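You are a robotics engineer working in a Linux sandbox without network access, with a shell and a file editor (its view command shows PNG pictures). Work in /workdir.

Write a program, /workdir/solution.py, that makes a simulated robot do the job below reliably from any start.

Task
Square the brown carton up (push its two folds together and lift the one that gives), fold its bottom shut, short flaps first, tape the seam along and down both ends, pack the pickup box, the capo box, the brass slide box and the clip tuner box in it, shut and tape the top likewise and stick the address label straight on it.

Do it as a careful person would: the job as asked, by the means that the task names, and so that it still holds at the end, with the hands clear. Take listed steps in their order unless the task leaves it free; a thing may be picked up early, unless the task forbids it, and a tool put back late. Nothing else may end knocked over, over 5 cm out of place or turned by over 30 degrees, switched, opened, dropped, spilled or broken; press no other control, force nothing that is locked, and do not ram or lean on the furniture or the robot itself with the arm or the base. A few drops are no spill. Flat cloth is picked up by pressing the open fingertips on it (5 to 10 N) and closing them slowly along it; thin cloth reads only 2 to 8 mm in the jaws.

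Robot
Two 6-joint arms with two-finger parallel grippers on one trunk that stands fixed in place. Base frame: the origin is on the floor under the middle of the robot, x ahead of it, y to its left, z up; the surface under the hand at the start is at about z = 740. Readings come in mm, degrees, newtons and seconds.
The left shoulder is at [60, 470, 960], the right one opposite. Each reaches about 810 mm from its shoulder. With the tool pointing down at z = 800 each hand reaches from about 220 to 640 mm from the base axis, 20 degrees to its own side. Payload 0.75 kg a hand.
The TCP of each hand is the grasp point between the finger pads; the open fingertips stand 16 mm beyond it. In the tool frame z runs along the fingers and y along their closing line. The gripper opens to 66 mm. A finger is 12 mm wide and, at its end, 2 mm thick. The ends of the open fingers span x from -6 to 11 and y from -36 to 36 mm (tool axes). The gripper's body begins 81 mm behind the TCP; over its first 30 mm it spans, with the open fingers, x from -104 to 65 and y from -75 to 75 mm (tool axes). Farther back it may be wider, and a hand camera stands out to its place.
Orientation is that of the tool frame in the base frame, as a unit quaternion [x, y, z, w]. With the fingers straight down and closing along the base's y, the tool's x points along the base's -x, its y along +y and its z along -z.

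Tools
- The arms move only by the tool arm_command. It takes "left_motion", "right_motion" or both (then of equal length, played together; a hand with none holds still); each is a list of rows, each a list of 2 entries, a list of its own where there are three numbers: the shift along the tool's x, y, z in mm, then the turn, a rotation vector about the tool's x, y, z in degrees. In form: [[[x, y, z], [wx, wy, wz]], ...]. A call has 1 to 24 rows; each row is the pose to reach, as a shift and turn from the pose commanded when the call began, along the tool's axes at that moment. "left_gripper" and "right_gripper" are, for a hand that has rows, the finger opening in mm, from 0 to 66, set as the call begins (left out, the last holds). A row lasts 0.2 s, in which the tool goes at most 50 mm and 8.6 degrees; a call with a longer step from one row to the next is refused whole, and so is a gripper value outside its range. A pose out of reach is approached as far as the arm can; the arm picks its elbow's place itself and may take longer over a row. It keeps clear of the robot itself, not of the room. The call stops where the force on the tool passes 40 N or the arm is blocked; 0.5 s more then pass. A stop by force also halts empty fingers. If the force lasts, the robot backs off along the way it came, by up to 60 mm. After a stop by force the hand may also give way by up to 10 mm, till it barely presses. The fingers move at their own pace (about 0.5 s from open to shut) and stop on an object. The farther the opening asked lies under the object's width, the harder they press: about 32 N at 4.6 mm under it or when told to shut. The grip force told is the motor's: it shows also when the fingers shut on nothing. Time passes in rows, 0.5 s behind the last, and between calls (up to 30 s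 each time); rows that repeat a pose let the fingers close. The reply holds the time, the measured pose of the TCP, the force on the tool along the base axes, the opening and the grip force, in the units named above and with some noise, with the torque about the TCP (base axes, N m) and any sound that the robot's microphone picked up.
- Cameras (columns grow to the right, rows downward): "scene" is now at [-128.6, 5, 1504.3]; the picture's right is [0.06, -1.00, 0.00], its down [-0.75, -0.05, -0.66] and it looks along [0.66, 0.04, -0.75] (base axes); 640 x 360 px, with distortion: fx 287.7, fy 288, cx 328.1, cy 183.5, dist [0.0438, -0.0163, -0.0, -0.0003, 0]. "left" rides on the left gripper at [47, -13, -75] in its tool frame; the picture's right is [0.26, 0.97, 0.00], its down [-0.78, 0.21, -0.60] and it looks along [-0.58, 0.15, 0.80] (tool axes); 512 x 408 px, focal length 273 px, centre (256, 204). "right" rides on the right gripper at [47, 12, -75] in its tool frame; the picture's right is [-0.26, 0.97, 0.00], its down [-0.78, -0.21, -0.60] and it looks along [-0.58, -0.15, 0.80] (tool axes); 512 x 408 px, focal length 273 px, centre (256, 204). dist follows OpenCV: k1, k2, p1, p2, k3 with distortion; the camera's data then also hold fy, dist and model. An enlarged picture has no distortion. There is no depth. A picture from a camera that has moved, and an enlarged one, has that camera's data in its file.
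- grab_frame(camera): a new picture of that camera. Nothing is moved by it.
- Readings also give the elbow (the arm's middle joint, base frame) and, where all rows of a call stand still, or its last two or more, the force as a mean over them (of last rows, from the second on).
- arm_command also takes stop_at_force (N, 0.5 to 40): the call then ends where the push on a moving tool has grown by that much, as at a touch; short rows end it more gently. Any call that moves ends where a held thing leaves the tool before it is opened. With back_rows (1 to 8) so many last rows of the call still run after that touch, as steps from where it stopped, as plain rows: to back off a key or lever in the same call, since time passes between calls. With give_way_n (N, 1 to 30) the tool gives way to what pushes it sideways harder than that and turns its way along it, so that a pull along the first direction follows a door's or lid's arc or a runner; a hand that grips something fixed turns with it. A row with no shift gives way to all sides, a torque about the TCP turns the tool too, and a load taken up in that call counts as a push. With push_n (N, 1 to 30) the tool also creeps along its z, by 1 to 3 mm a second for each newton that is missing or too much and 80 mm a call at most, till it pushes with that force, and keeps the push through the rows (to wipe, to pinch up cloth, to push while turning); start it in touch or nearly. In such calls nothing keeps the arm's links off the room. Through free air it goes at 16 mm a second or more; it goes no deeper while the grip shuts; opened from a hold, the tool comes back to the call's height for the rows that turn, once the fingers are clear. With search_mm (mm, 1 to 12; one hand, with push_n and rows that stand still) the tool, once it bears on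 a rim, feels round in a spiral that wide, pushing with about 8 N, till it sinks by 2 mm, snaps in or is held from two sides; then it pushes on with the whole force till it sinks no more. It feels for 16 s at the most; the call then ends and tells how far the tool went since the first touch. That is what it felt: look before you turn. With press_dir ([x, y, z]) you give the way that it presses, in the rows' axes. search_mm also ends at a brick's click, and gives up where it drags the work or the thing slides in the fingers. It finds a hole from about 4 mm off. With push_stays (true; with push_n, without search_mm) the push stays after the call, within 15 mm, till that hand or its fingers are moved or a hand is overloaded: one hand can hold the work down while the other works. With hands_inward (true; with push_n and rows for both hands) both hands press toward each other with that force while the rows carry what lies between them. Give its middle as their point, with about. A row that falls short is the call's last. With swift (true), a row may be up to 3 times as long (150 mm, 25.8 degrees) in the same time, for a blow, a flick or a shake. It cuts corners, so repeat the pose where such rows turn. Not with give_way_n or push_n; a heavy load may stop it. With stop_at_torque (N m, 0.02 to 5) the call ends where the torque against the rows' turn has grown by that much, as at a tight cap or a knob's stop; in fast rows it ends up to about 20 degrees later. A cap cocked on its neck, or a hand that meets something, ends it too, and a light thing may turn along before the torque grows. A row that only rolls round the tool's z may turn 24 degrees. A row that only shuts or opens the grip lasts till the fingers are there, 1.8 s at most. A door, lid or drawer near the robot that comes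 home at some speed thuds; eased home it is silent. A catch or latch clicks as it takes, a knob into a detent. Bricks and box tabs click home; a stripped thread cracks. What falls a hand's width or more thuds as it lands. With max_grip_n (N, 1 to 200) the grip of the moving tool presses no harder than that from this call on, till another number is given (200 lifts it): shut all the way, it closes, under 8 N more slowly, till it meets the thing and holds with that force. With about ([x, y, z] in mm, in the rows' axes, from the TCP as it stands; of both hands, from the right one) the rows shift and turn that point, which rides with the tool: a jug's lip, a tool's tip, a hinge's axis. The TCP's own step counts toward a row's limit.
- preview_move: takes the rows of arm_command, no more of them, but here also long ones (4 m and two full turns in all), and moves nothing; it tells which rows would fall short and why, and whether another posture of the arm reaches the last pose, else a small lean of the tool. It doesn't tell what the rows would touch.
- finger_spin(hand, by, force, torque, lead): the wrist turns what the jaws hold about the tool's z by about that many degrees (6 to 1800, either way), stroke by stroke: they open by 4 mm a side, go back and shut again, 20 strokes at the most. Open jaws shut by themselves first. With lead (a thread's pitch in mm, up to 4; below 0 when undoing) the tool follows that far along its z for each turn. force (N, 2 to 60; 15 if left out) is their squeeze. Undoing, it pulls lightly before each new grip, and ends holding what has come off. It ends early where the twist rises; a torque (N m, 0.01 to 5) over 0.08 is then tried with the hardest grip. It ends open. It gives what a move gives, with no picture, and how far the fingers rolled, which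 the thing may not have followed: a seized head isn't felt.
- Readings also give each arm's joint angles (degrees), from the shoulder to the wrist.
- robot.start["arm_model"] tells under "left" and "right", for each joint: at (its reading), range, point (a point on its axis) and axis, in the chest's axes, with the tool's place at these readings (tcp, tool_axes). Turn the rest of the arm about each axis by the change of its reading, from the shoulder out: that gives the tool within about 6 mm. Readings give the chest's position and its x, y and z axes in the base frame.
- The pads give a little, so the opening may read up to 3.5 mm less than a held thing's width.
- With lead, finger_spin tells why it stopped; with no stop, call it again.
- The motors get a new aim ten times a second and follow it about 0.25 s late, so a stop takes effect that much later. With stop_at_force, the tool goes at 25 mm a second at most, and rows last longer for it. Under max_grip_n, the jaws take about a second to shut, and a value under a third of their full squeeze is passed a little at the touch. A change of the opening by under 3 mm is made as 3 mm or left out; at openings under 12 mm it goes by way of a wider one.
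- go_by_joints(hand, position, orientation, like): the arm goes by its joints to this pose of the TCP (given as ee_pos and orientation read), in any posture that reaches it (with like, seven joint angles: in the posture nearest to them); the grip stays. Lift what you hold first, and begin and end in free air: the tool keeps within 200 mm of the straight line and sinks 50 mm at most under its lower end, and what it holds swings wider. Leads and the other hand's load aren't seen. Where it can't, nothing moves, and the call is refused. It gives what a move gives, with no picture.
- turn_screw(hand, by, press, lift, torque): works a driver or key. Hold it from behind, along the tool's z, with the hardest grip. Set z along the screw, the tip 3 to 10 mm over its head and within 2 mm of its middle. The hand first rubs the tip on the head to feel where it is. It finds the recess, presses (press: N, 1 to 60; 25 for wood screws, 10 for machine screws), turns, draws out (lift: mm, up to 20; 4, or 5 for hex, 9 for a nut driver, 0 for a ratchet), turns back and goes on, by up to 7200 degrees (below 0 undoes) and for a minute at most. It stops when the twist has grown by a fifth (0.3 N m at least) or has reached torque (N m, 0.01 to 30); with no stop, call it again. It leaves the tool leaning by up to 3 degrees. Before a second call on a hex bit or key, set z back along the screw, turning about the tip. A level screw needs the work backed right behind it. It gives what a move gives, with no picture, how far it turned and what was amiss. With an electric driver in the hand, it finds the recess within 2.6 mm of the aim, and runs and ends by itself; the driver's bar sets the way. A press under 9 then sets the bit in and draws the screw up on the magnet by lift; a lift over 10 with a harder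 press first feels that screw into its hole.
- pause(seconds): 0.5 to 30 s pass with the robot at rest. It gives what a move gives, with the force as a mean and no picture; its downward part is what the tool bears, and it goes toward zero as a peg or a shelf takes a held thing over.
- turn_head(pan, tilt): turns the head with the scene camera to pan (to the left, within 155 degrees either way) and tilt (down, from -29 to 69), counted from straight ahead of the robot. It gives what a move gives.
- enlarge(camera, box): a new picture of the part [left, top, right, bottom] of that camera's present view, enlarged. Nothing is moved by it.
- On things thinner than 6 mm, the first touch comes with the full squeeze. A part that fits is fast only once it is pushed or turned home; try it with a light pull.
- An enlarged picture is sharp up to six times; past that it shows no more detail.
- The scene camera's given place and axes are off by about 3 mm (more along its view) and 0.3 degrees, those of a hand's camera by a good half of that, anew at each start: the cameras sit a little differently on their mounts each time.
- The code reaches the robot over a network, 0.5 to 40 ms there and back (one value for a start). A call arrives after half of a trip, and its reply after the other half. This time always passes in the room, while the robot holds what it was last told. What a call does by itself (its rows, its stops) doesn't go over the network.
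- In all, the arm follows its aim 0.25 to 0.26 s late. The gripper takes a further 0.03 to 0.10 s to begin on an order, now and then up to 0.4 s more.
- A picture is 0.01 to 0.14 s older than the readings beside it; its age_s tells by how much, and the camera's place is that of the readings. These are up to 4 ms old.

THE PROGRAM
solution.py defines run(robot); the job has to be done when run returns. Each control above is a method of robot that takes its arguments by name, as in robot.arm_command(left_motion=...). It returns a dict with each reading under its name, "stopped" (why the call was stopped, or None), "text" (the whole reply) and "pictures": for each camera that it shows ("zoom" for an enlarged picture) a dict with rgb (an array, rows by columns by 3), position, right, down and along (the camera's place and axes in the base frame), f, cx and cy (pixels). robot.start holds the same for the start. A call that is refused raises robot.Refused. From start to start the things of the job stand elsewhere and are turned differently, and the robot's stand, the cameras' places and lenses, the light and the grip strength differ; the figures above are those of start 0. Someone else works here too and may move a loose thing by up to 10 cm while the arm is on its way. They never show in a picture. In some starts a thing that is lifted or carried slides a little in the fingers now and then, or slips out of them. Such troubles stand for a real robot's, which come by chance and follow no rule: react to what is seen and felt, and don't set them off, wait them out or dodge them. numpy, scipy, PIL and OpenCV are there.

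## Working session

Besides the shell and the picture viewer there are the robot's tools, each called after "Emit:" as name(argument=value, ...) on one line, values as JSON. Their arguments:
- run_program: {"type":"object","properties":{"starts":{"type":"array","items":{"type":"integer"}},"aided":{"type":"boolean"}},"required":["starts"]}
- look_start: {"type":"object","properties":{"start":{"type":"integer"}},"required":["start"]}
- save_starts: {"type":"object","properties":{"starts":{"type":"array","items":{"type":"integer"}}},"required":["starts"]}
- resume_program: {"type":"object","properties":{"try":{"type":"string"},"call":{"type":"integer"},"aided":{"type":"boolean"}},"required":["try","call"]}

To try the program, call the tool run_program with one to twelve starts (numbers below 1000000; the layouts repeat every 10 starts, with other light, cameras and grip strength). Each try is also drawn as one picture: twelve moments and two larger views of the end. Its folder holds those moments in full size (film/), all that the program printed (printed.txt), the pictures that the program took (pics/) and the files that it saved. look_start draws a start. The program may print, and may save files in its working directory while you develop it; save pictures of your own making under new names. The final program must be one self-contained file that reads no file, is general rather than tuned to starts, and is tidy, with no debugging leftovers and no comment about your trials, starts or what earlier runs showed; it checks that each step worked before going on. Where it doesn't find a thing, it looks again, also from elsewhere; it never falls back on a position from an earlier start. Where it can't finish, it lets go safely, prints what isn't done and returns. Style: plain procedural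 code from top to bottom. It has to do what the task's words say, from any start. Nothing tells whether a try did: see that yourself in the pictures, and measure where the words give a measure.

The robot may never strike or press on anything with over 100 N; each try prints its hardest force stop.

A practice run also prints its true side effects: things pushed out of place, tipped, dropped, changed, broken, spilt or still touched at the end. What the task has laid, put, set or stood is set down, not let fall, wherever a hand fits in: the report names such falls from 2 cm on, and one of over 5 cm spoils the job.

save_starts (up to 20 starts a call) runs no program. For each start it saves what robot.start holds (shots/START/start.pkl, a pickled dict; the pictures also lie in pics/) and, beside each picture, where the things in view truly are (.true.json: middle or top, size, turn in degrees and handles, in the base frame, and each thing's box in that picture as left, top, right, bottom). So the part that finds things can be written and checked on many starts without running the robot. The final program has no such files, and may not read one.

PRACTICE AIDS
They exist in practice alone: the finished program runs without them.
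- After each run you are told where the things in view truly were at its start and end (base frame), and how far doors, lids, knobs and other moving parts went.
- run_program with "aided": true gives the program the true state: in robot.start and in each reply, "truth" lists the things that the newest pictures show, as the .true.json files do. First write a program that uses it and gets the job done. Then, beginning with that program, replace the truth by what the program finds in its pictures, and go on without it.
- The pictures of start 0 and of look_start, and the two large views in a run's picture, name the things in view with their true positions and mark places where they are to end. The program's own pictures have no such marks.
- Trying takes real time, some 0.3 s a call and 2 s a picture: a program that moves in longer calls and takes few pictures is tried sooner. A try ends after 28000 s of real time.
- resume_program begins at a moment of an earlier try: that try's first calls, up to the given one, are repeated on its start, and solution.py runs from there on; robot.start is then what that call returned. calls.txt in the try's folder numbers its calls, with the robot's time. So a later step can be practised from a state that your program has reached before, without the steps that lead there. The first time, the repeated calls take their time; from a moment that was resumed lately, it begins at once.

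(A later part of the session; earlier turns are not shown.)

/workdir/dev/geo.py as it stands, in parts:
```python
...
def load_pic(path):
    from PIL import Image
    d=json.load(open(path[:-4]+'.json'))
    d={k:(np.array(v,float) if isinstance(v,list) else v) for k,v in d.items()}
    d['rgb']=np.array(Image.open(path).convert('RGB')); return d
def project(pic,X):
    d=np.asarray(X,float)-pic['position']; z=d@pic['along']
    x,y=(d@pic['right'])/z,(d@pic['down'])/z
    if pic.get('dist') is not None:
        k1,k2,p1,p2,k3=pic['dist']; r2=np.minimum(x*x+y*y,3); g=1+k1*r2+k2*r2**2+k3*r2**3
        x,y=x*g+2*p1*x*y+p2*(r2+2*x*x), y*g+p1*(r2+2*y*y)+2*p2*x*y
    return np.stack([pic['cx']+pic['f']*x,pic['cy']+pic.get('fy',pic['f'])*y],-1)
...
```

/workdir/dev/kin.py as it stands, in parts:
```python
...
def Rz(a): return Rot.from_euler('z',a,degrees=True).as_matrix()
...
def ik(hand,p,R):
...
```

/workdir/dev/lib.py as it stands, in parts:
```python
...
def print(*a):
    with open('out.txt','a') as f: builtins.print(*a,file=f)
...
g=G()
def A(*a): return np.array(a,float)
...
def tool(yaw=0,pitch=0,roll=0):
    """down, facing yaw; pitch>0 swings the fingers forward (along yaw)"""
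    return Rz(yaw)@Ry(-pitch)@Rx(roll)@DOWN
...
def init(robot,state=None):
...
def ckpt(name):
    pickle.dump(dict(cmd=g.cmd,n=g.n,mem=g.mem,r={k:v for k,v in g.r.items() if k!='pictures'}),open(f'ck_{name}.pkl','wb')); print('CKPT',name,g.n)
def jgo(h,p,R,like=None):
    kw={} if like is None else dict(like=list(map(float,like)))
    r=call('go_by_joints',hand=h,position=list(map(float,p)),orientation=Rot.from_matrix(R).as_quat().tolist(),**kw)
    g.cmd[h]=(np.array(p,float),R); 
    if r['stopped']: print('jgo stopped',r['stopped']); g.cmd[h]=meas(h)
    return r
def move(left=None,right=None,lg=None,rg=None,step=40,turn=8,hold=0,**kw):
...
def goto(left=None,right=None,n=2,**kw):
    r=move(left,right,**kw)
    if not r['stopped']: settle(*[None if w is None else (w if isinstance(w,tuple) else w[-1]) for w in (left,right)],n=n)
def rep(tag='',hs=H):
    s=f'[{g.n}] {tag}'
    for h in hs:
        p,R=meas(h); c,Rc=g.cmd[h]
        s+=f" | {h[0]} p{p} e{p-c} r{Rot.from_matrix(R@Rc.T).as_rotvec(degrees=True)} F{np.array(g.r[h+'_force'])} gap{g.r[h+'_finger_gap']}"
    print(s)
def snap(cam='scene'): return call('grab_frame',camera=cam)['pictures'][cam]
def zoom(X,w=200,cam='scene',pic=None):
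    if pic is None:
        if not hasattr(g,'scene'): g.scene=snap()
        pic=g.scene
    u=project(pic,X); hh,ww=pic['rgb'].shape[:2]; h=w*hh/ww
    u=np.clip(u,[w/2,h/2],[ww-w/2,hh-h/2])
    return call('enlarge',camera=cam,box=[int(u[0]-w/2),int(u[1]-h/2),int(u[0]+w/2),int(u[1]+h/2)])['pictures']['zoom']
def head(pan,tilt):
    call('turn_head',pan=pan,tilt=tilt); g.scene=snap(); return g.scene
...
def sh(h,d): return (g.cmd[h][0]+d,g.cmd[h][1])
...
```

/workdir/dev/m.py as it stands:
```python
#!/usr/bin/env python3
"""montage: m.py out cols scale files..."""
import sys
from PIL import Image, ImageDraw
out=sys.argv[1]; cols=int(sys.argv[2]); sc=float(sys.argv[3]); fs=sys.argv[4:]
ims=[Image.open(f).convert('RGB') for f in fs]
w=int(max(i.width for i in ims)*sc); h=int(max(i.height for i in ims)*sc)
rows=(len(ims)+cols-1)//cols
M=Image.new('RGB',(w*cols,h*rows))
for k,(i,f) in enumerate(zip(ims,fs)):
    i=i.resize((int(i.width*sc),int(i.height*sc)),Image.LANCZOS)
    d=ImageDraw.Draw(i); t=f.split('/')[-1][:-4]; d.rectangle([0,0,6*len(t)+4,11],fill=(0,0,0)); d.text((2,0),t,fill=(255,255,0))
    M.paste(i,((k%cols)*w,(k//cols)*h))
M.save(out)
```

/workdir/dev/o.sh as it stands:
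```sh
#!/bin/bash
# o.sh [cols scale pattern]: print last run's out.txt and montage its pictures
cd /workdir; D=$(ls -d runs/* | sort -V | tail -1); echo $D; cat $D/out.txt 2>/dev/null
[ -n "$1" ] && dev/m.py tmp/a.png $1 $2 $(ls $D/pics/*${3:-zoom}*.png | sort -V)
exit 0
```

View /workdir/start0/pics/000_scene.png

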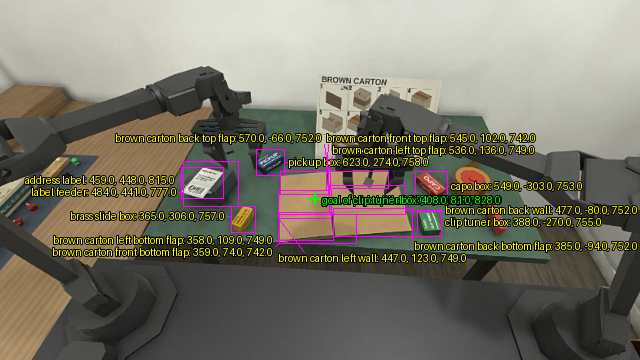

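View /workdir/runs/015_start0/film.png

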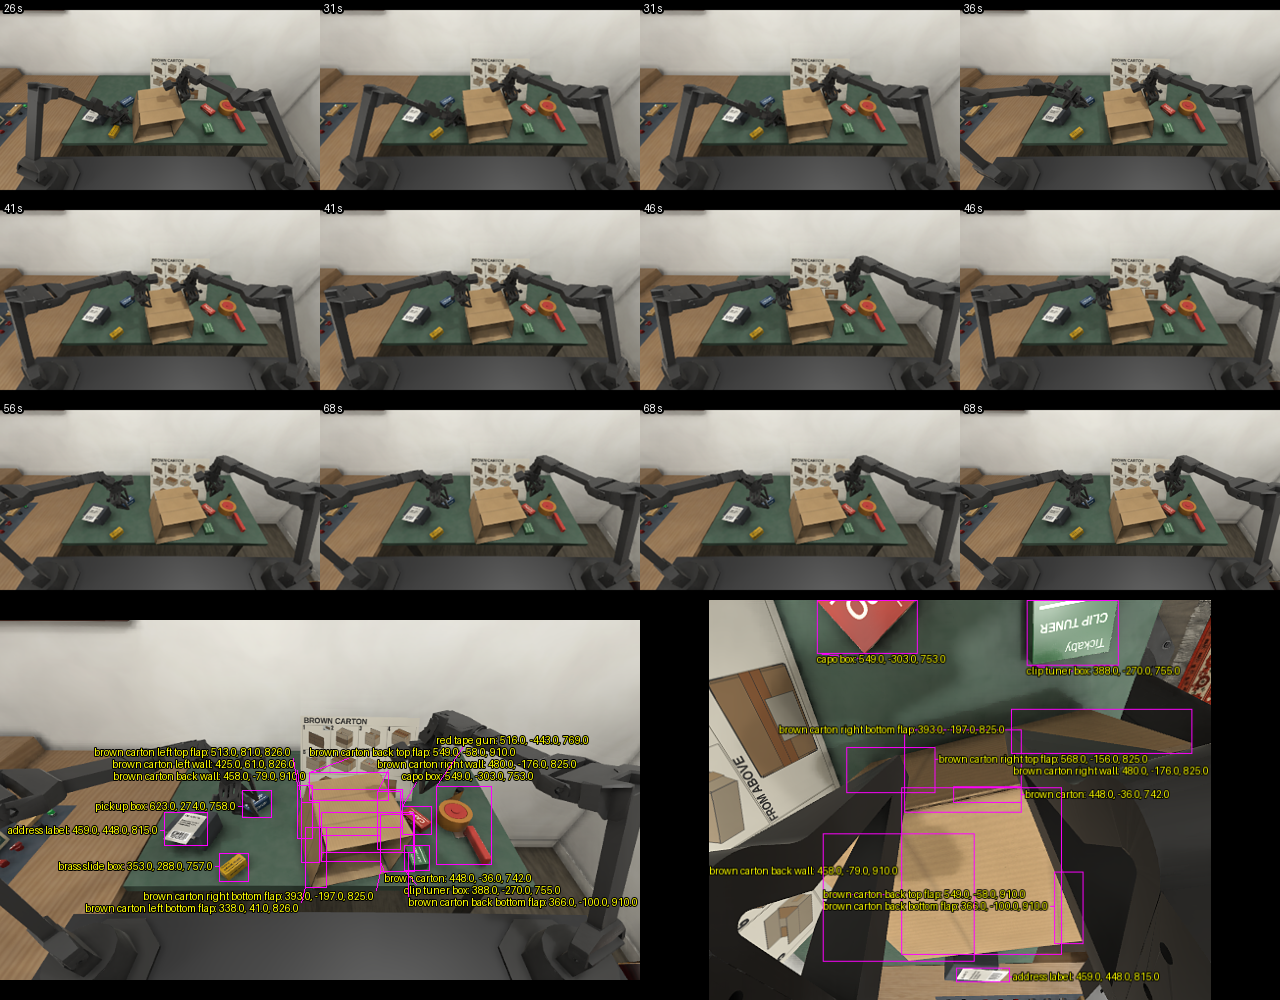

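```bash
cd /workdir; cat runs/014_start0/solution.py; echo ------; cat runs/015_start0/solution.py; cat runs/015_start0/out.txt | cut -c1-260
```

```text
import sys; sys.path.insert(0,'/workdir/dev')
from lib import *
def ori(kind,yaw,pitch,s):
    return tool(yaw,pitch)@Rz({'x-':0,'y':s*90}[kind])
def look(): zoom(A(450,20,820),240); tru()
def run(robot):
    init(robot,('011_start0',26))
    yaw=-80; u=A(np.cos(np.radians(yaw)),np.sin(np.radians(yaw)),0); up=A(0,0,1); v=np.cross(up,u)
    L=A(450,87,740)-120*u
    pr,RR=meas('right'); C0=L+u*(240+170*np.cos(np.radians(69.4)))+up*(5+170*np.sin(np.radians(69.4))); off=pr-C0; print(off)
    def right(L,th,F): 
        t=np.radians(th); return lean('right',(L+u*(240+170*np.cos(t))+up*(3+170*np.sin(t))+off,RR),F)
    for s,th in ((30,75),(60,82),(90,88),(110,93)):
        Lk=L+u*s-v*s*0.2
        move(lean('left',tip(Lk-2*u+up*1.5,ori('y',yaw,46,-1)),2*u-up*1),right(Lk,th,-2*u-up*3),step=8,hold=1); rep(th); look()
    ckpt('93')
    move(left=[sh('left',-u*60+up*20),sh('left',-u*130+up*100)],step=15); look()
    for th in (105,120,135):
        move(right=right(Lk,th,-1*u-up*4),step=8,hold=1); rep(th,['right']); look()
    ckpt('135')
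    move(right=sh('right',u*20+up*25),step=8); look()
    move(right=sh('right',u*60+up*50),step=8); look()
    call('pause',seconds=5); look()
------
import sys; sys.path.insert(0,'/workdir/dev')
from lib import *
def look(): zoom(A(450,20,820),240); tru()
def run(robot):
    init(robot,'/workdir/runs/014_start0/ck_93.pkl')
    yaw=-78; u=A(np.cos(np.radians(yaw)),np.sin(np.radians(yaw)),0); up=A(0,0,1); v=np.cross(up,u)
    move(left=[sh('left',-u*60+up*20),sh('left',-u*100+up*100),sh('left',-u*100+up*200)],step=20); look()
    L=A(443,-19,743)-120*u
    RL=tool(yaw,25)
    def top(th,dz=0):
        t=np.radians(th); return tip(L+u*(40+170*np.cos(t))+up*(3+170*np.sin(t)+dz),RL)
    move(left=(sh('left',up*0)[0],RL),lg=60)
    goto(left=top(94,30)); move(left=lean('left',top(94),-6*up),step=8,hold=1); rep('on'); look()
    move(right=[sh('right',u*30),sh('right',u*120+up*50)],step=20); look()
    ckpt('held')
    def sweep(a,b):
        move(left=[lean('left',top(t),-6*up) for t in np.linspace(a,b,int(abs(b-a)/5)+1)[1:]],step=15,hold=1); rep(b,['left']); look()
    def release(th):
        move(left=[top(th,20),top(th,40),(top(th)[0]*[1,1,0]+[0,0,980],RL)],step=5); print('released from',th); look()
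    sweep(94,120); ckpt('120'); sweep(120,140); ckpt('140'); release(140)
    call('pause',seconds=10); look()
   T  rw=94 rbf=-0 rtf=-0 bw=86 lw=94 bbf=0 btf=0 ltf=0 lbf=0 fbf=0 | carton ([444.0, -19.0, 742.0], -78.0, 0) | inside None
[43] on | l p[423.4  78.8 931.1] e[ 3.2 -1.6 11.3] r[-0.9 -1.  -0. ] F[ 0.1 -0.7  7.9] gap60.1 | r p[ 466.3 -142.1  920.7] e[ 2.7 -2.5 -3.9] r[-0.1  0.8 -0.5] F[5.9 4.4 1.2] gap40.0
   T  rw=92 bw=88 lw=92 rbf=-0 rtf=-0 btf=0 bbf=0 ltf=0 lbf=0 fbf=0 | carton ([443.0, -17.0, 742.0], -78.0, 0) | inside None
   T  bw=88 lw=92 btf=0 bbf=0 ltf=0 lbf=0 rw=92 rbf=-0 rtf=-0 ftf=0 | carton ([443.0, -17.0, 742.0], -78.0, 0) | inside None
CKPT held 46
[47] 120 | l p[408.5 150.5 909.5] e[ 4.1 -1.3 10.1] r[-0.3 -1.1  0.2] F[2.5 0.4 9.1] gap60.1
   T  bw=61 lw=119 btf=0 ltf=0 bbf=0 lbf=0 rw=119 rbf=-0 rtf=-0 ftf=0 | carton ([445.0, -20.0, 742.0], -78.0, 0) | inside None
CKPT 120 48
[49] 140 | l p[393.7 194.4 861.8] e[-0.8 -1.4 -1. ] r[ 0.2  0.2 -0. ] F[ 4.8 -4.2 -0.2] gap60.5
   T  lw=133 bw=47 ltf=0 lbf=0 btf=0 bbf=0 rw=133 rbf=-0 rtf=-0 | carton ([446.0, -32.0, 770.0], -77.0, 14) | inside [398.0, -22.0, 854.0]
CKPT 140 50
released from 140
   T  rw=75 rbf=-0 bw=105 rtf=-0 lw=75 bbf=0 btf=0 ltf=0 lbf=0 | carton ([448.0, -36.0, 742.0], -77.0, 0) | inside None
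   T  rw=75 rbf=-0 bw=105 rtf=-0 lw=75 bbf=0 btf=0 ltf=0 lbf=0 | carton ([448.0, -36.0, 742.0], -77.0, 0) | inside None
```

```bash
cd /workdir; cp solution.py dev/exp_turn90.py; cat > solution.py <<'E'
import sys; sys.path.insert(0,'/workdir/dev')
from lib import *
def run(robot):
    init(robot)
    jgo('left',A(300,450,1100),tool(0)); 
    jgo('right',A(300,-450,1100),tool(0)); head(-30,48)
    zoom(A(520,-443,770),130); print(g.truth['red tape gun'])
    # camera straight above the gun's head
    for X,pitch,yaw in ((A(520,-430,900),35,0),(A(600,-430,850),35,0),(A(560,-330,840),50,-70),(A(540,-540,840),50,70)):
        R=tool(yaw,pitch-0)@np.eye(3)
        R=tool(yaw,{0:-30,-70:0,70:0}[yaw])
        X=X.copy()
        if yaw==0: X[0]-=60
        print(len(ik('right',X,R)))
        jgo('right',X,R); snap('right')
E
```

```text
(no output)
```

Emit:
run_program(starts=[0], aided=true)

```text
start 0: the program ran to its end; ended at 13 s after 13 calls; force stops 0; side effects: none; picture: runs/017_start0/film.png
truly, at the start (base frame, mm): brown carton middle [452.0, 88.0, 742.0], turned -81.0 degrees; pickup box middle [623.0, 274.0, 758.0], turned -42.0 degrees; brown carton inside top [408.0, 81.0, 828.0], turned -81.0 degrees; capo box middle [549.0, -303.0, 753.0], turned 36.0 degrees; brass slide box middle [365.0, 306.0, 757.0], turned -17.0 degrees; clip tuner box middle [388.0, -270.0, 755.0], turned 7.0 degrees; address label middle [459.0, 448.0, 815.0], turned -105.0 degrees; brown carton back bottom flap middle [385.0, -94.0, 752.0], turned to 0.0 degrees (shut 90.0, open 0.0); brown carton left bottom flap middle [358.0, 109.0, 749.0], turned to 0.0 degrees (shut 90.0, open 0.0); brown carton front bottom flap middle [359.0, 74.0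, 742.0], turned to 0.0 degrees (shut 90.0, open 0.0); brown carton left wall middle [447.0, 123.0, 749.0], turned to 2.0 degrees (shut 90.0, open 0.0); brown carton back wall middle [477.0, -80.0, 752.0], turned to 178.0 degrees (shut 90.0, open 0.0); label feeder middle [484.0, 441.0, 777.0], turned -105.0 degrees; brown carton left top flap middle [536.0, 136.0, 749.0], turned to 0.0 degrees (shut 90.0, open 0.0); brown carton front top flap middle [545.0, 102.0, 742.0], turned to 0.0 degrees (shut 90.0, open 0.0); brown carton back top flap middle [570.0, -66.0, 752.0], turned to 0.0 degrees (shut 90.0, open 0.0)
truly, at the end (base frame, mm): brown carton middle [452.0, 88.0, 742.0], turned -81.0 degrees; pickup box middle [623.0, 274.0, 758.0], turned -42.0 degrees; brown carton inside top [408.0, 81.0, 828.0], turned -81.0 degrees; capo box middle [549.0, -303.0, 753.0], turned 36.0 degrees; brass slide box middle [365.0, 306.0, 757.0], turned -17.0 degrees; clip tuner box middle [388.0, -270.0, 755.0], turned 7.0 degrees; address label middle [459.0, 448.0, 815.0], turned -105.0 degrees; red tape gun middle [516.0, -443.0, 769.0], turned 5.0 degrees; label feeder middle [484.0, 441.0, 777.0], turned -105.0 degrees; brown carton right wall middle [483.0, -115.0, 745.0], turned to 2.0 degrees (shut 90.0, open 0.0); brown carton right top flap middle [572.0, -101.0, 745.0], turned to -0.0 degrees (shut 90.0, open 0.0)
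truly, parts that move: brown carton back bottom flap turns from 90 (shut) to 0 (open) degrees: 0 at the start, 0 to 0 on the way, 0 at the end; brown carton left bottom flap turns from 90 (shut) to 0 (open) degrees: 0 at the start, 0 to 0 on the way, 0 at the end; brown carton front bottom flap turns from 90 (shut) to 0 (open) degrees: 0 at the start, 0 to 0 on the way, 0 at the end; brown carton left wall turns from 90 (shut) to 0 (open) degrees: 2 at the start, 2 to 2 on the way, 2 at the end; brown carton back wall turns from 90 (shut) to 0 (open) degrees: 178 at the start, 178 to 178 on the way, 178 at the end; brown carton left top flap turns from 90 (shut) to 0 (open) degrees: 0 at the start, 0 to 0 on the way, 0 at the end; brown carton front top flap turns from 90 (shut) to 0 (open) degrees: 0 at the start, 0 to 0 on the way, 0 at the end; brown carton back top flap turns from 90 (shut) to 0 (open) degrees: 0 at the start, 0 to 0 on the way, 0 at the end
```

```bash
cd /workdir; cat runs/017_start0/out.txt; ls runs/017_start0/pics; dev/m.py tmp/a.png 2 1.3 $(ls runs/017_start0/pics/*right.png | sort -V | tail -4) runs/017_start0/pics/*zoom.png
```

```text
{'name': 'red tape gun', 'centre': [516.0, -443.0, 769.0], 'size': [307.0, 125.0, 58.0], 'yaw': 5.0, 'tilt': 0, 'foot_top_z': [740.0, 798.0], 'handles': [[424.0, -468.0, 769.0]]}
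1
1
1
1
000_left.json
000_left.png
000_right.json
000_right.png
000_scene.json
000_scene.png
004_scene.json
004_scene.png
005_zoom.json
005_zoom.png
007_right.json
007_right.png
009_right.json
009_right.png
012_right.json
012_right.png
014_right.json
014_right.png
```

View /workdir/tmp/a.png

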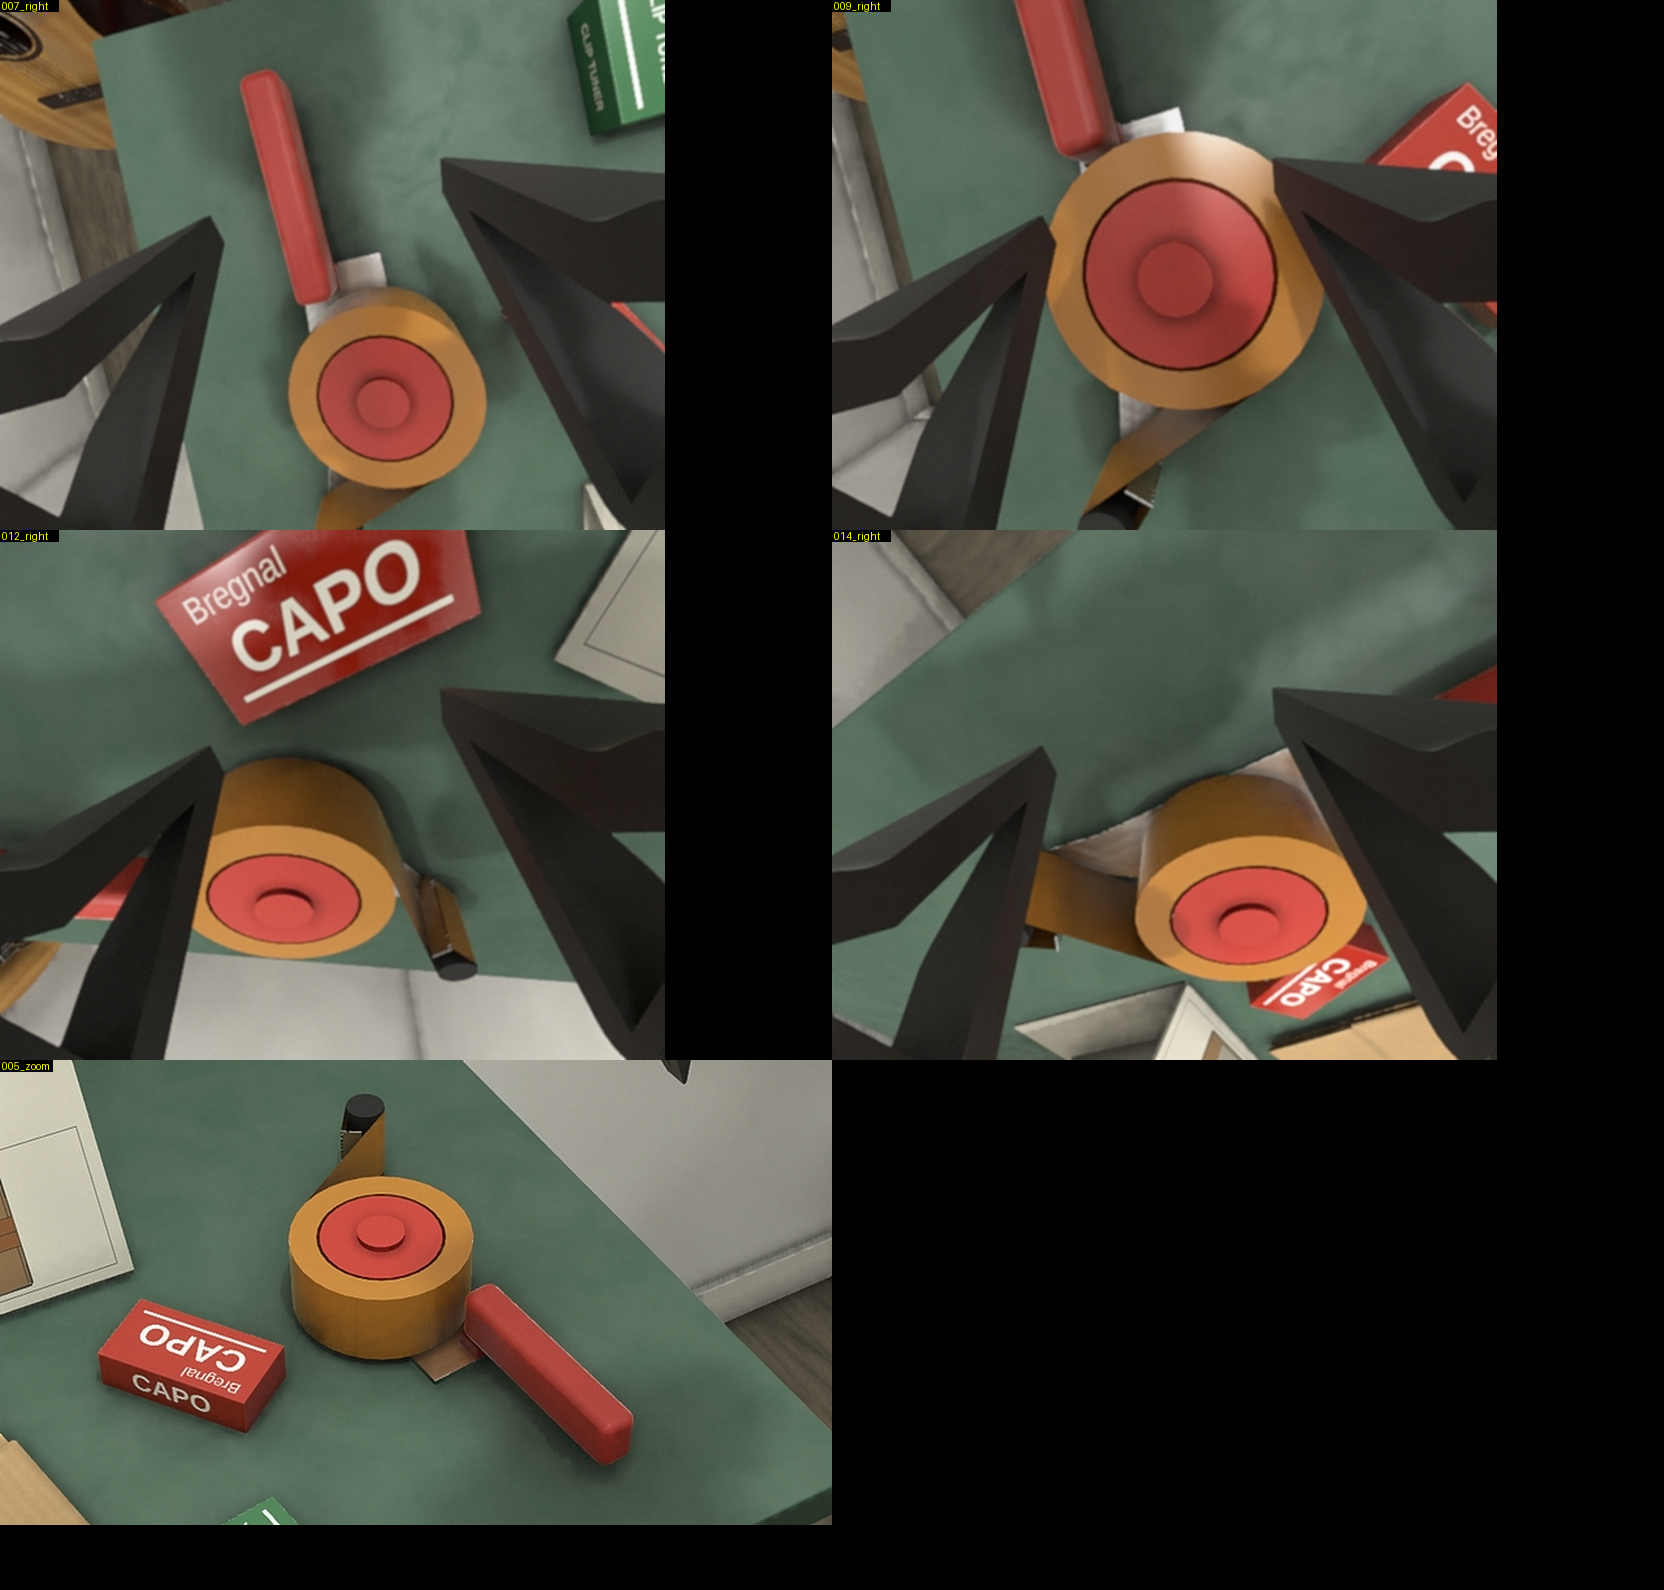

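```bash
cd /workdir; cat > tmp/t.py <<'E'
import sys; sys.path.insert(0,'/workdir/dev')
from geo import *
from PIL import Image, ImageDraw
def rect(pic,z,o,yaw,xr,yr,res):
    c,s=np.cos(np.radians(yaw)),np.sin(np.radians(yaw))
    xs=np.arange(xr[0],xr[1],res); ys=np.arange(yr[1],yr[0],-res)
    X,Y=np.meshgrid(xs,ys)
    P=np.stack([o[0]+c*X-s*Y,o[1]+s*X+c*Y,np.full_like(X,z)],-1)
    u=project(pic,P).astype(np.float32)
    im=Image.fromarray(cv2.remap(pic['rgb'],u[...,0],u[...,1],cv2.INTER_CUBIC)); d=ImageDraw.Draw(im)
    for x in range(-160,180,20):
        d.line([((x-xr[0])/res,0),((x-xr[0])/res,im.height)],fill=(255,255,255),width=1); d.text(((x-xr[0])/res+2,2),str(x),fill=(255,255,0))
    for y in range(-80,100,20):
        d.line([(0,(yr[1]-y)/res),(im.width,(yr[1]-y)/res)],fill=(255,255,255),width=1); d.text((2,(yr[1]-y)/res),str(y),fill=(255,255,0))
    return np.array(im)
D='runs/017_start0/pics/'
ims=[rect(load_pic(D+f),z,(516,-443),5,(-170,175),(-80,80),0.3) for f,z in (('005_zoom.png',795),('007_right.png',783),('009_right.png',795))]
Image.fromarray(np.vstack(ims)).save('tmp/a.png')
E
python3 tmp/t.py
```

```text
(no output)
```

View /workdir/tmp/a.png

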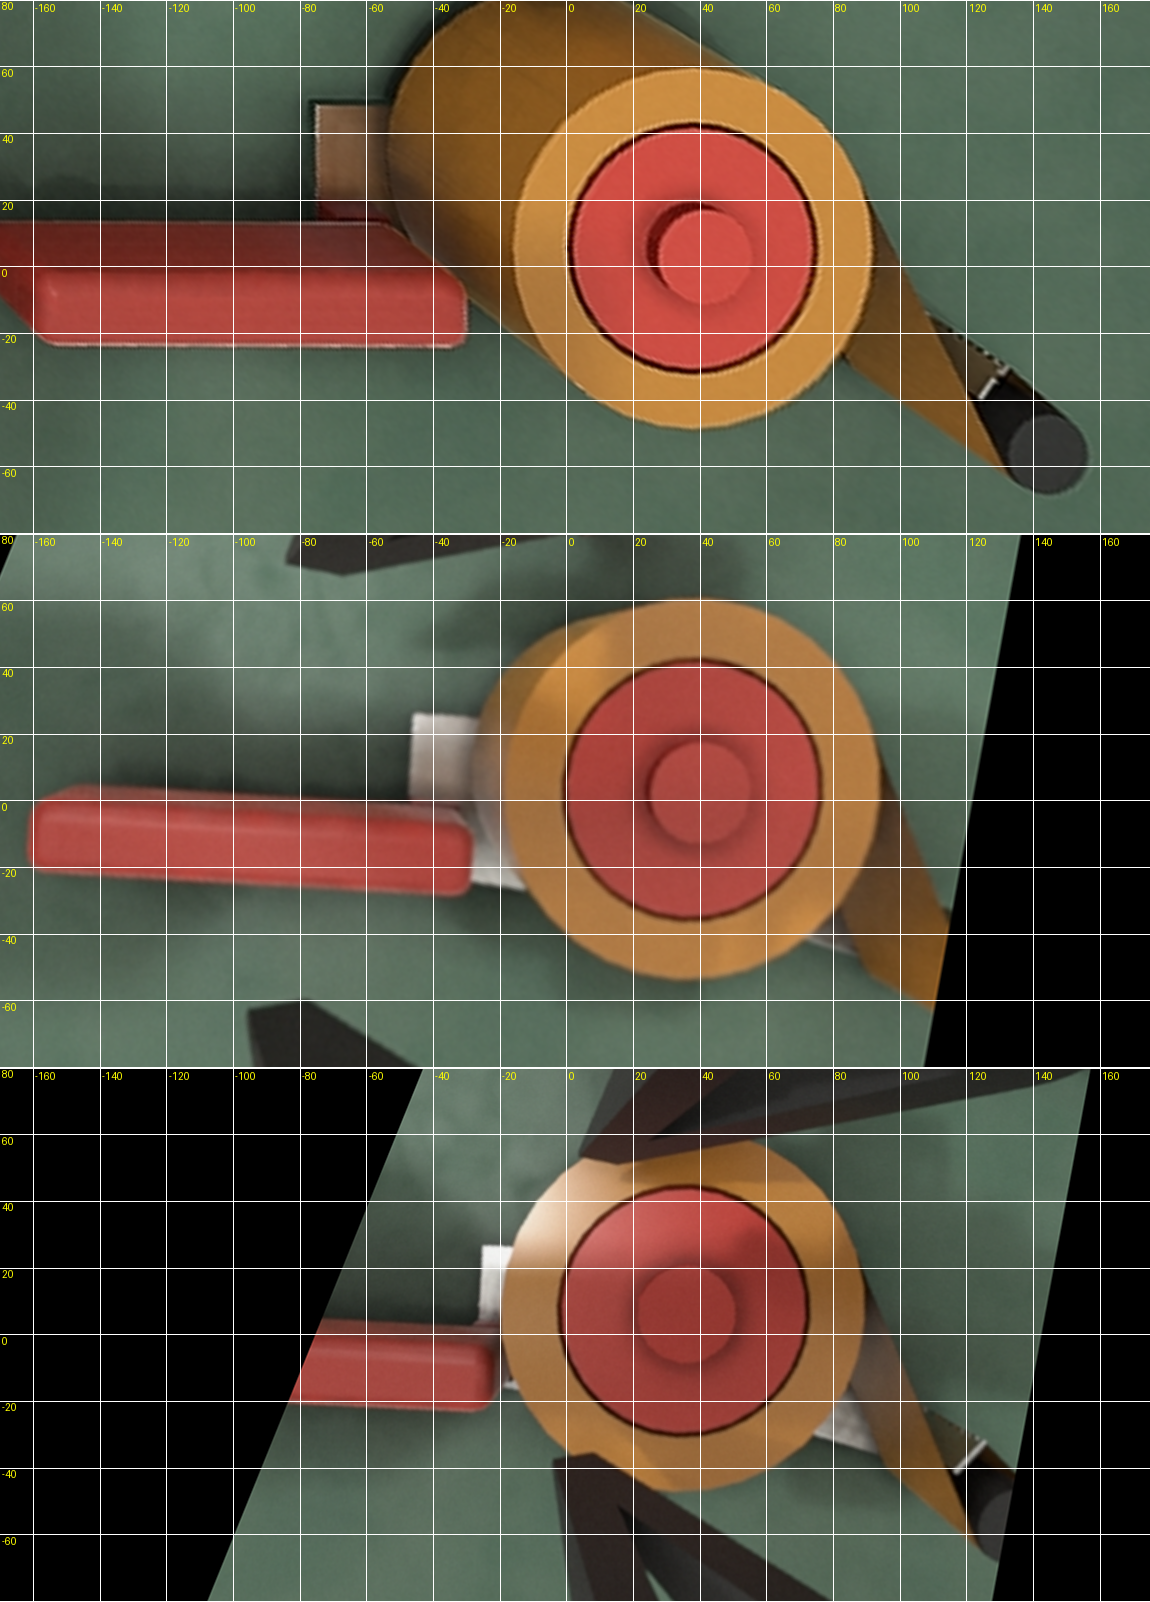

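```bash
cd /workdir
cat >> dev/lib.py <<'E'
up=A(0,0,1)
def hz(a): return A(np.cos(np.radians(a)),np.sin(np.radians(a)),0)
def gunR(d,lean):
    X=-(up*np.cos(np.radians(lean))+d*np.sin(np.radians(lean))); Z=np.cross(up,d); return np.column_stack([X,np.cross(Z,X),Z])
def comp(a,b): return (a[0]+a[1]@b[0],a[1]@b[1])
def inv(a): return (-a[1].T@a[0],a[1].T)
def gun_true():
    t=g.truth['red tape gun']; R=Rz(t['yaw']); return (A(*t['centre'])+R@A(141.5,-50.5,0),R)
E
cat > solution.py <<'E'
import sys; sys.path.insert(0,'/workdir/dev')
from lib import *
def look(X,w=200): 
    zoom(X,w); t=g.truth.get('red tape gun'); print('   gun',t and (t['centre'],t['yaw'],t['tilt'],t['handles']),[k for k in g.truth if 'tape' in k])
def run(robot):
    init(robot)
    jgo('left',A(300,450,1100),tool(0)); 
    jgo('right',A(300,-450,1100),tool(0)); head(-15,45)
    G=gun_true(); grip=(A(-190,33.6,-2),tool(0,30))
    P=comp(G,grip)
    move(right=(P[0]-P[1][:,2]*80,P[1]),rg=60); goto(right=(P[0]-P[1][:,2]*35,P[1])); goto(right=P,step=10); rep('at'); look(P[0])
    move(rg=0,hold=5); rep('shut'); look(P[0]); snap('right')
    move(right=sh('right',up*60),step=10); move(right=sh('right',up*100),step=20); rep('up'); look(P[0]+up*160); snap('right'); ckpt('up')
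    d=hz(150); S=A(520,-150,765)
    goto(right=comp((S+up*100,gunR(d,40)),grip)); rep('upright'); look(S+up*150,260); snap('right')
    goto(right=comp((S+up*20,gunR(d,40)),grip)); rep('near'); look(S+up*50); ckpt('near')
    move(right=sh('right',-up*30),step=5,hold=1); rep('press'); look(S+up*20,110); snap('right')
    for k in range(3):
        move(right=sh('right',d*50),step=10,hold=1); rep('drag'); look(S+up*20+d*50,140)
    snap('right'); ckpt('drag')
    move(right=sh('right',up*60),step=10); rep('lift'); look(S+up*20+d*100,140); snap('right')
E
```

```text
(no output)
```

Emit:
run_program(starts=[0], aided=true)

```text
start 0: the program ran to its end; ended at 35 s after 41 calls; force stops 0; side effects: parcel gun is still touched; picture: runs/018_start0/film.png
truly, at the start (base frame, mm): brown carton middle [452.0, 88.0, 742.0], turned -81.0 degrees; pickup box middle [623.0, 274.0, 758.0], turned -42.0 degrees; brown carton inside top [408.0, 81.0, 828.0], turned -81.0 degrees; capo box middle [549.0, -303.0, 753.0], turned 36.0 degrees; brass slide box middle [365.0, 306.0, 757.0], turned -17.0 degrees; clip tuner box middle [388.0, -270.0, 755.0], turned 7.0 degrees; address label middle [459.0, 448.0, 815.0], turned -105.0 degrees; brown carton back bottom flap middle [385.0, -94.0, 752.0], turned to 0.0 degrees (shut 90.0, open 0.0); brown carton left bottom flap middle [358.0, 109.0, 749.0], turned to 0.0 degrees (shut 90.0, open 0.0); brown carton front bottom flap middle [359.0, 74.0, 742.0], turned to 0.0 degrees (shut 90.0, open 0.0); brown carton left wall middle [447.0, 123.0, 749.0], turned to 2.0 degrees (shut 90.0, open 0.0); brown carton back wall middle [477.0, -80.0, 752.0], turned to 178.0 degrees (shut 90.0, open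 0.0); label feeder middle [484.0, 441.0, 777.0], turned -105.0 degrees; brown carton left top flap middle [536.0, 136.0, 749.0], turned to 0.0 degrees (shut 90.0, open 0.0); brown carton front top flap middle [545.0, 102.0, 742.0], turned to 0.0 degrees (shut 90.0, open 0.0); brown carton back top flap middle [570.0, -66.0, 752.0], turned to 0.0 degrees (shut 90.0, open 0.0)
truly, at the end (base frame, mm): brown carton middle [452.0, 88.0, 742.0], turned -81.0 degrees; pickup box middle [623.0, 274.0, 758.0], turned -42.0 degrees; brown carton inside top [408.0, 81.0, 828.0], turned -81.0 degrees; capo box middle [560.0, -451.0, 753.0], turned -2.0 degrees; brass slide box middle [365.0, 306.0, 757.0], turned -17.0 degrees; clip tuner box middle [372.0, -275.0, 755.0], turned 12.0 degrees; address label middle [459.0, 448.0, 815.0], turned -105.0 degrees; red tape gun middle [388.0, -208.0, 838.0], turned -63.0 degrees; brown carton right bottom flap middle [394.0, -128.0, 745.0], turned to -0.0 degrees (shut 90.0, open 0.0); brown carton back bottom flap middle [385.0, -94.0, 752.0], turned to 0.0 degrees (shut 90.0, open 0.0); brown carton back wall middle [477.0, -80.0, 752.0], turned to 178.0 degrees (shut 90.0, open 0.0); brown carton back top flap middle [570.0, -66.0, 752.0], turned to 0.0 degrees (shut 90.0, open 0.0); brown carton front bottom flap middle [359.0, 74.0, 742.0], turned to 0.0 degrees (shut 90.0, open 0.0); brown carton left bottom flap middle [358.0, 109.0, 749.0], turned to 0.0 degrees (shut 90.0, open 0.0); brown carton left wall middle [447.0, 123.0, 749.0], turned to 2.0 degrees (shut 90.0, open 0.0); brown carton front top flap middle [545.0, 102.0, 742.0], turned to 0.0 degrees (shut 90.0, open 0.0)
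truly, parts that move: brown carton back bottom flap turns from 90 (shut) to 0 (open) degrees: 0 at the start, 0 to 0 on the way, 0 at the end; brown carton left bottom flap turns from 90 (shut) to 0 (open) degrees: 0 at the start, 0 to 0 on the way, 0 at the end; brown carton front bottom flap turns from 90 (shut) to 0 (open) degrees: 0 at the start, 0 to 0 on the way, 0 at the end; brown carton left wall turns from 90 (shut) to 0 (open) degrees: 2 at the start, 2 to 2 on the way, 2 at the end; brown carton back wall turns from 90 (shut) to 0 (open) degrees: 178 at the start, 178 to 178 on the way, 178 at the end; brown carton left top flap turns from 90 (shut) to 0 (open) degrees: 0 at the start, 0 to 0 on the way, 0 at the end; brown carton front top flap turns from 90 (shut) to 0 (open) degrees: 0 at the start, 0 to 0 on the way, 0 at the end; brown carton back top flap turns from 90 (shut) to 0 (open) degrees: 0 at the start, 0 to 0 on the way, 0 at the end
```

```bash
cd /workdir; dev/o.sh 3 0.8 | sed 's/| l p[^|]*//' | cut -c1-220
```

```text
runs/018_start0
[11] at | r p[ 475.1 -463.3  767.7] e[-7.9 -1.8 -7.7] r[-0.   1.5 -0.1] F[-4.9 -0.5  1.8] gap60.1
   gun ([516.0, -443.0, 769.0], 5.0, 0, [[424.0, -468.0, 769.0]]) ['red tape gun']
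[13] shut | r p[ 475.7 -463.2  768.3] e[-7.3 -1.7 -7.1] r[ 0.   1.3 -0.1] F[-3.9  0.   1.7] gap22.9
   gun ([516.0, -438.0, 769.0], 4.0, 0, [[424.0, -462.0, 769.0]]) ['red tape gun']
  NOTE right hand out of reach, approached as far as the arm can : row 3 (row 3: the arm can't take that pose from this posture; short by 7.0 mm and 0.0 degrees)
[17] up | r p[ 470.  -463.6  874.9] e[-13.   -2.1 -60.5] r[-0.1  3.7 -0. ] F[ -0.4  -2.1 -11.2] gap21.7
   gun ([521.0, -433.0, 873.0], 9.0, 9, [[432.0, -464.0, 887.0]]) ['red tape gun']
CKPT up 19
  NOTE right hand out of reach, approached as far as the arm can : row 14 (row 14: joint 4 at its end (1 is at the shoulder); short by 8.0 mm and 2.0 degrees)
  NOTE right hand out of reach, approached as far as the arm can : row 1 (row 1: joint 4 at its end (1 is at the shoulder); short by 30.0 mm and 4.0 degrees)
  NOTE right hand out of reach, approached as far as the arm can : row 1 (row 1: joint 4 at its end (1 is at the shoulder); short by 24.0 mm and 4.0 degrees)
[22] upright | r p[ 439.5 -126.9  980.1] e[   0.8  -97.8 -179.2] r[-25.3   2.2  16.4] F[-5.4 -4.4 -5.2] gap21.7
   gun ([472.0, -141.0, 946.0], -20.0, 86, [[398.0, -115.0, 1001.0]]) ['red tape gun']
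  NOTE right hand out of reach, approached as far as the arm can : row 4 (row 4: joint 4 at its end (1 is at the shoulder); short by 40.0 mm and 6.0 degrees)
  NOTE right hand out of reach, approached as far as the arm can : row 1 (row 1: joint 4 at its end (1 is at the shoulder); short by 29.0 mm and 3.0 degrees)
[27] near | r p[ 423.2 -159.4  856.4] e[   1.2 -282.1 -304.9] r[-44.2   0.8  30.2] F[-2.5 -3.6  0.1] gap22.3
   gun ([429.0, -197.0, 847.0], -74.0, 47, [[391.0, -113.0, 872.0]]) ['red tape gun']
CKPT near 28
[29] press | r p[ 426.5 -160.3  848.2] e[   4.5 -283.  -283.1] r[-43.6  -2.1  31.5] F[-1.7  3.4 12.8] gap22.6
   gun ([430.0, -198.0, 842.0], -76.0, 45, [[394.0, -112.0, 862.0]]) ['red tape gun']
  NOTE right hand out of reach, approached as far as the arm can : row 6 (row 6: joint 4 at its end (1 is at the shoulder); short by 10.0 mm and 1.0 degrees)
[32] drag | r p[ 395.2 -168.4  844.5] e[  16.5 -316.1 -286.8] r[-44.1  -4.   31.8] F[ 3.9  4.4 10.4] gap23.2
   gun ([403.0, -204.0, 841.0], -67.0, 52, [[357.0, -122.0, 856.0]]) ['red tape gun']
  NOTE right hand out of reach, approached as far as the arm can : row 2 (row 2: joint 4 at its end (1 is at the shoulder); short by 10.0 mm and 0.0 degrees)
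[34] drag | r p[ 387.1 -169.8  842.7] e[  51.7 -342.5 -288.6] r[-44.   -3.7  31.9] F[ 2.9  3.3 10.4] gap23.9
   gun ([396.0, -205.0, 839.0], -65.0, 54, [[347.0, -125.0, 853.0]]) ['red tape gun']
  NOTE right hand out of reach, approached as far as the arm can : row 2 (row 2: joint 4 at its end (1 is at the shoulder); short by 9.0 mm and 0.0 degrees)
[36] drag | r p[ 379.5 -172.   841.1] e[  87.4 -369.7 -290.2] r[-43.9  -4.   32.5] F[3.1 2.7 8.7] gap24.2
   gun ([390.0, -207.0, 838.0], -63.0, 55, [[338.0, -128.0, 850.0]]) ['red tape gun']
CKPT drag 38
  NOTE right hand out of reach, approached as far as the arm can : row 2 (row 2: joint 4 at its end (1 is at the shoulder); short by 10.0 mm and 0.0 degrees)
[39] lift | r p[ 376.8 -172.6  840.3] e[  84.7 -370.3 -351. ] r[-43.9  -2.2  32.8] F[ 4.   2.  -0.6] gap24.2
   gun ([388.0, -208.0, 838.0], -63.0, 54, [[336.0, -129.0, 850.0]]) ['red tape gun']
```

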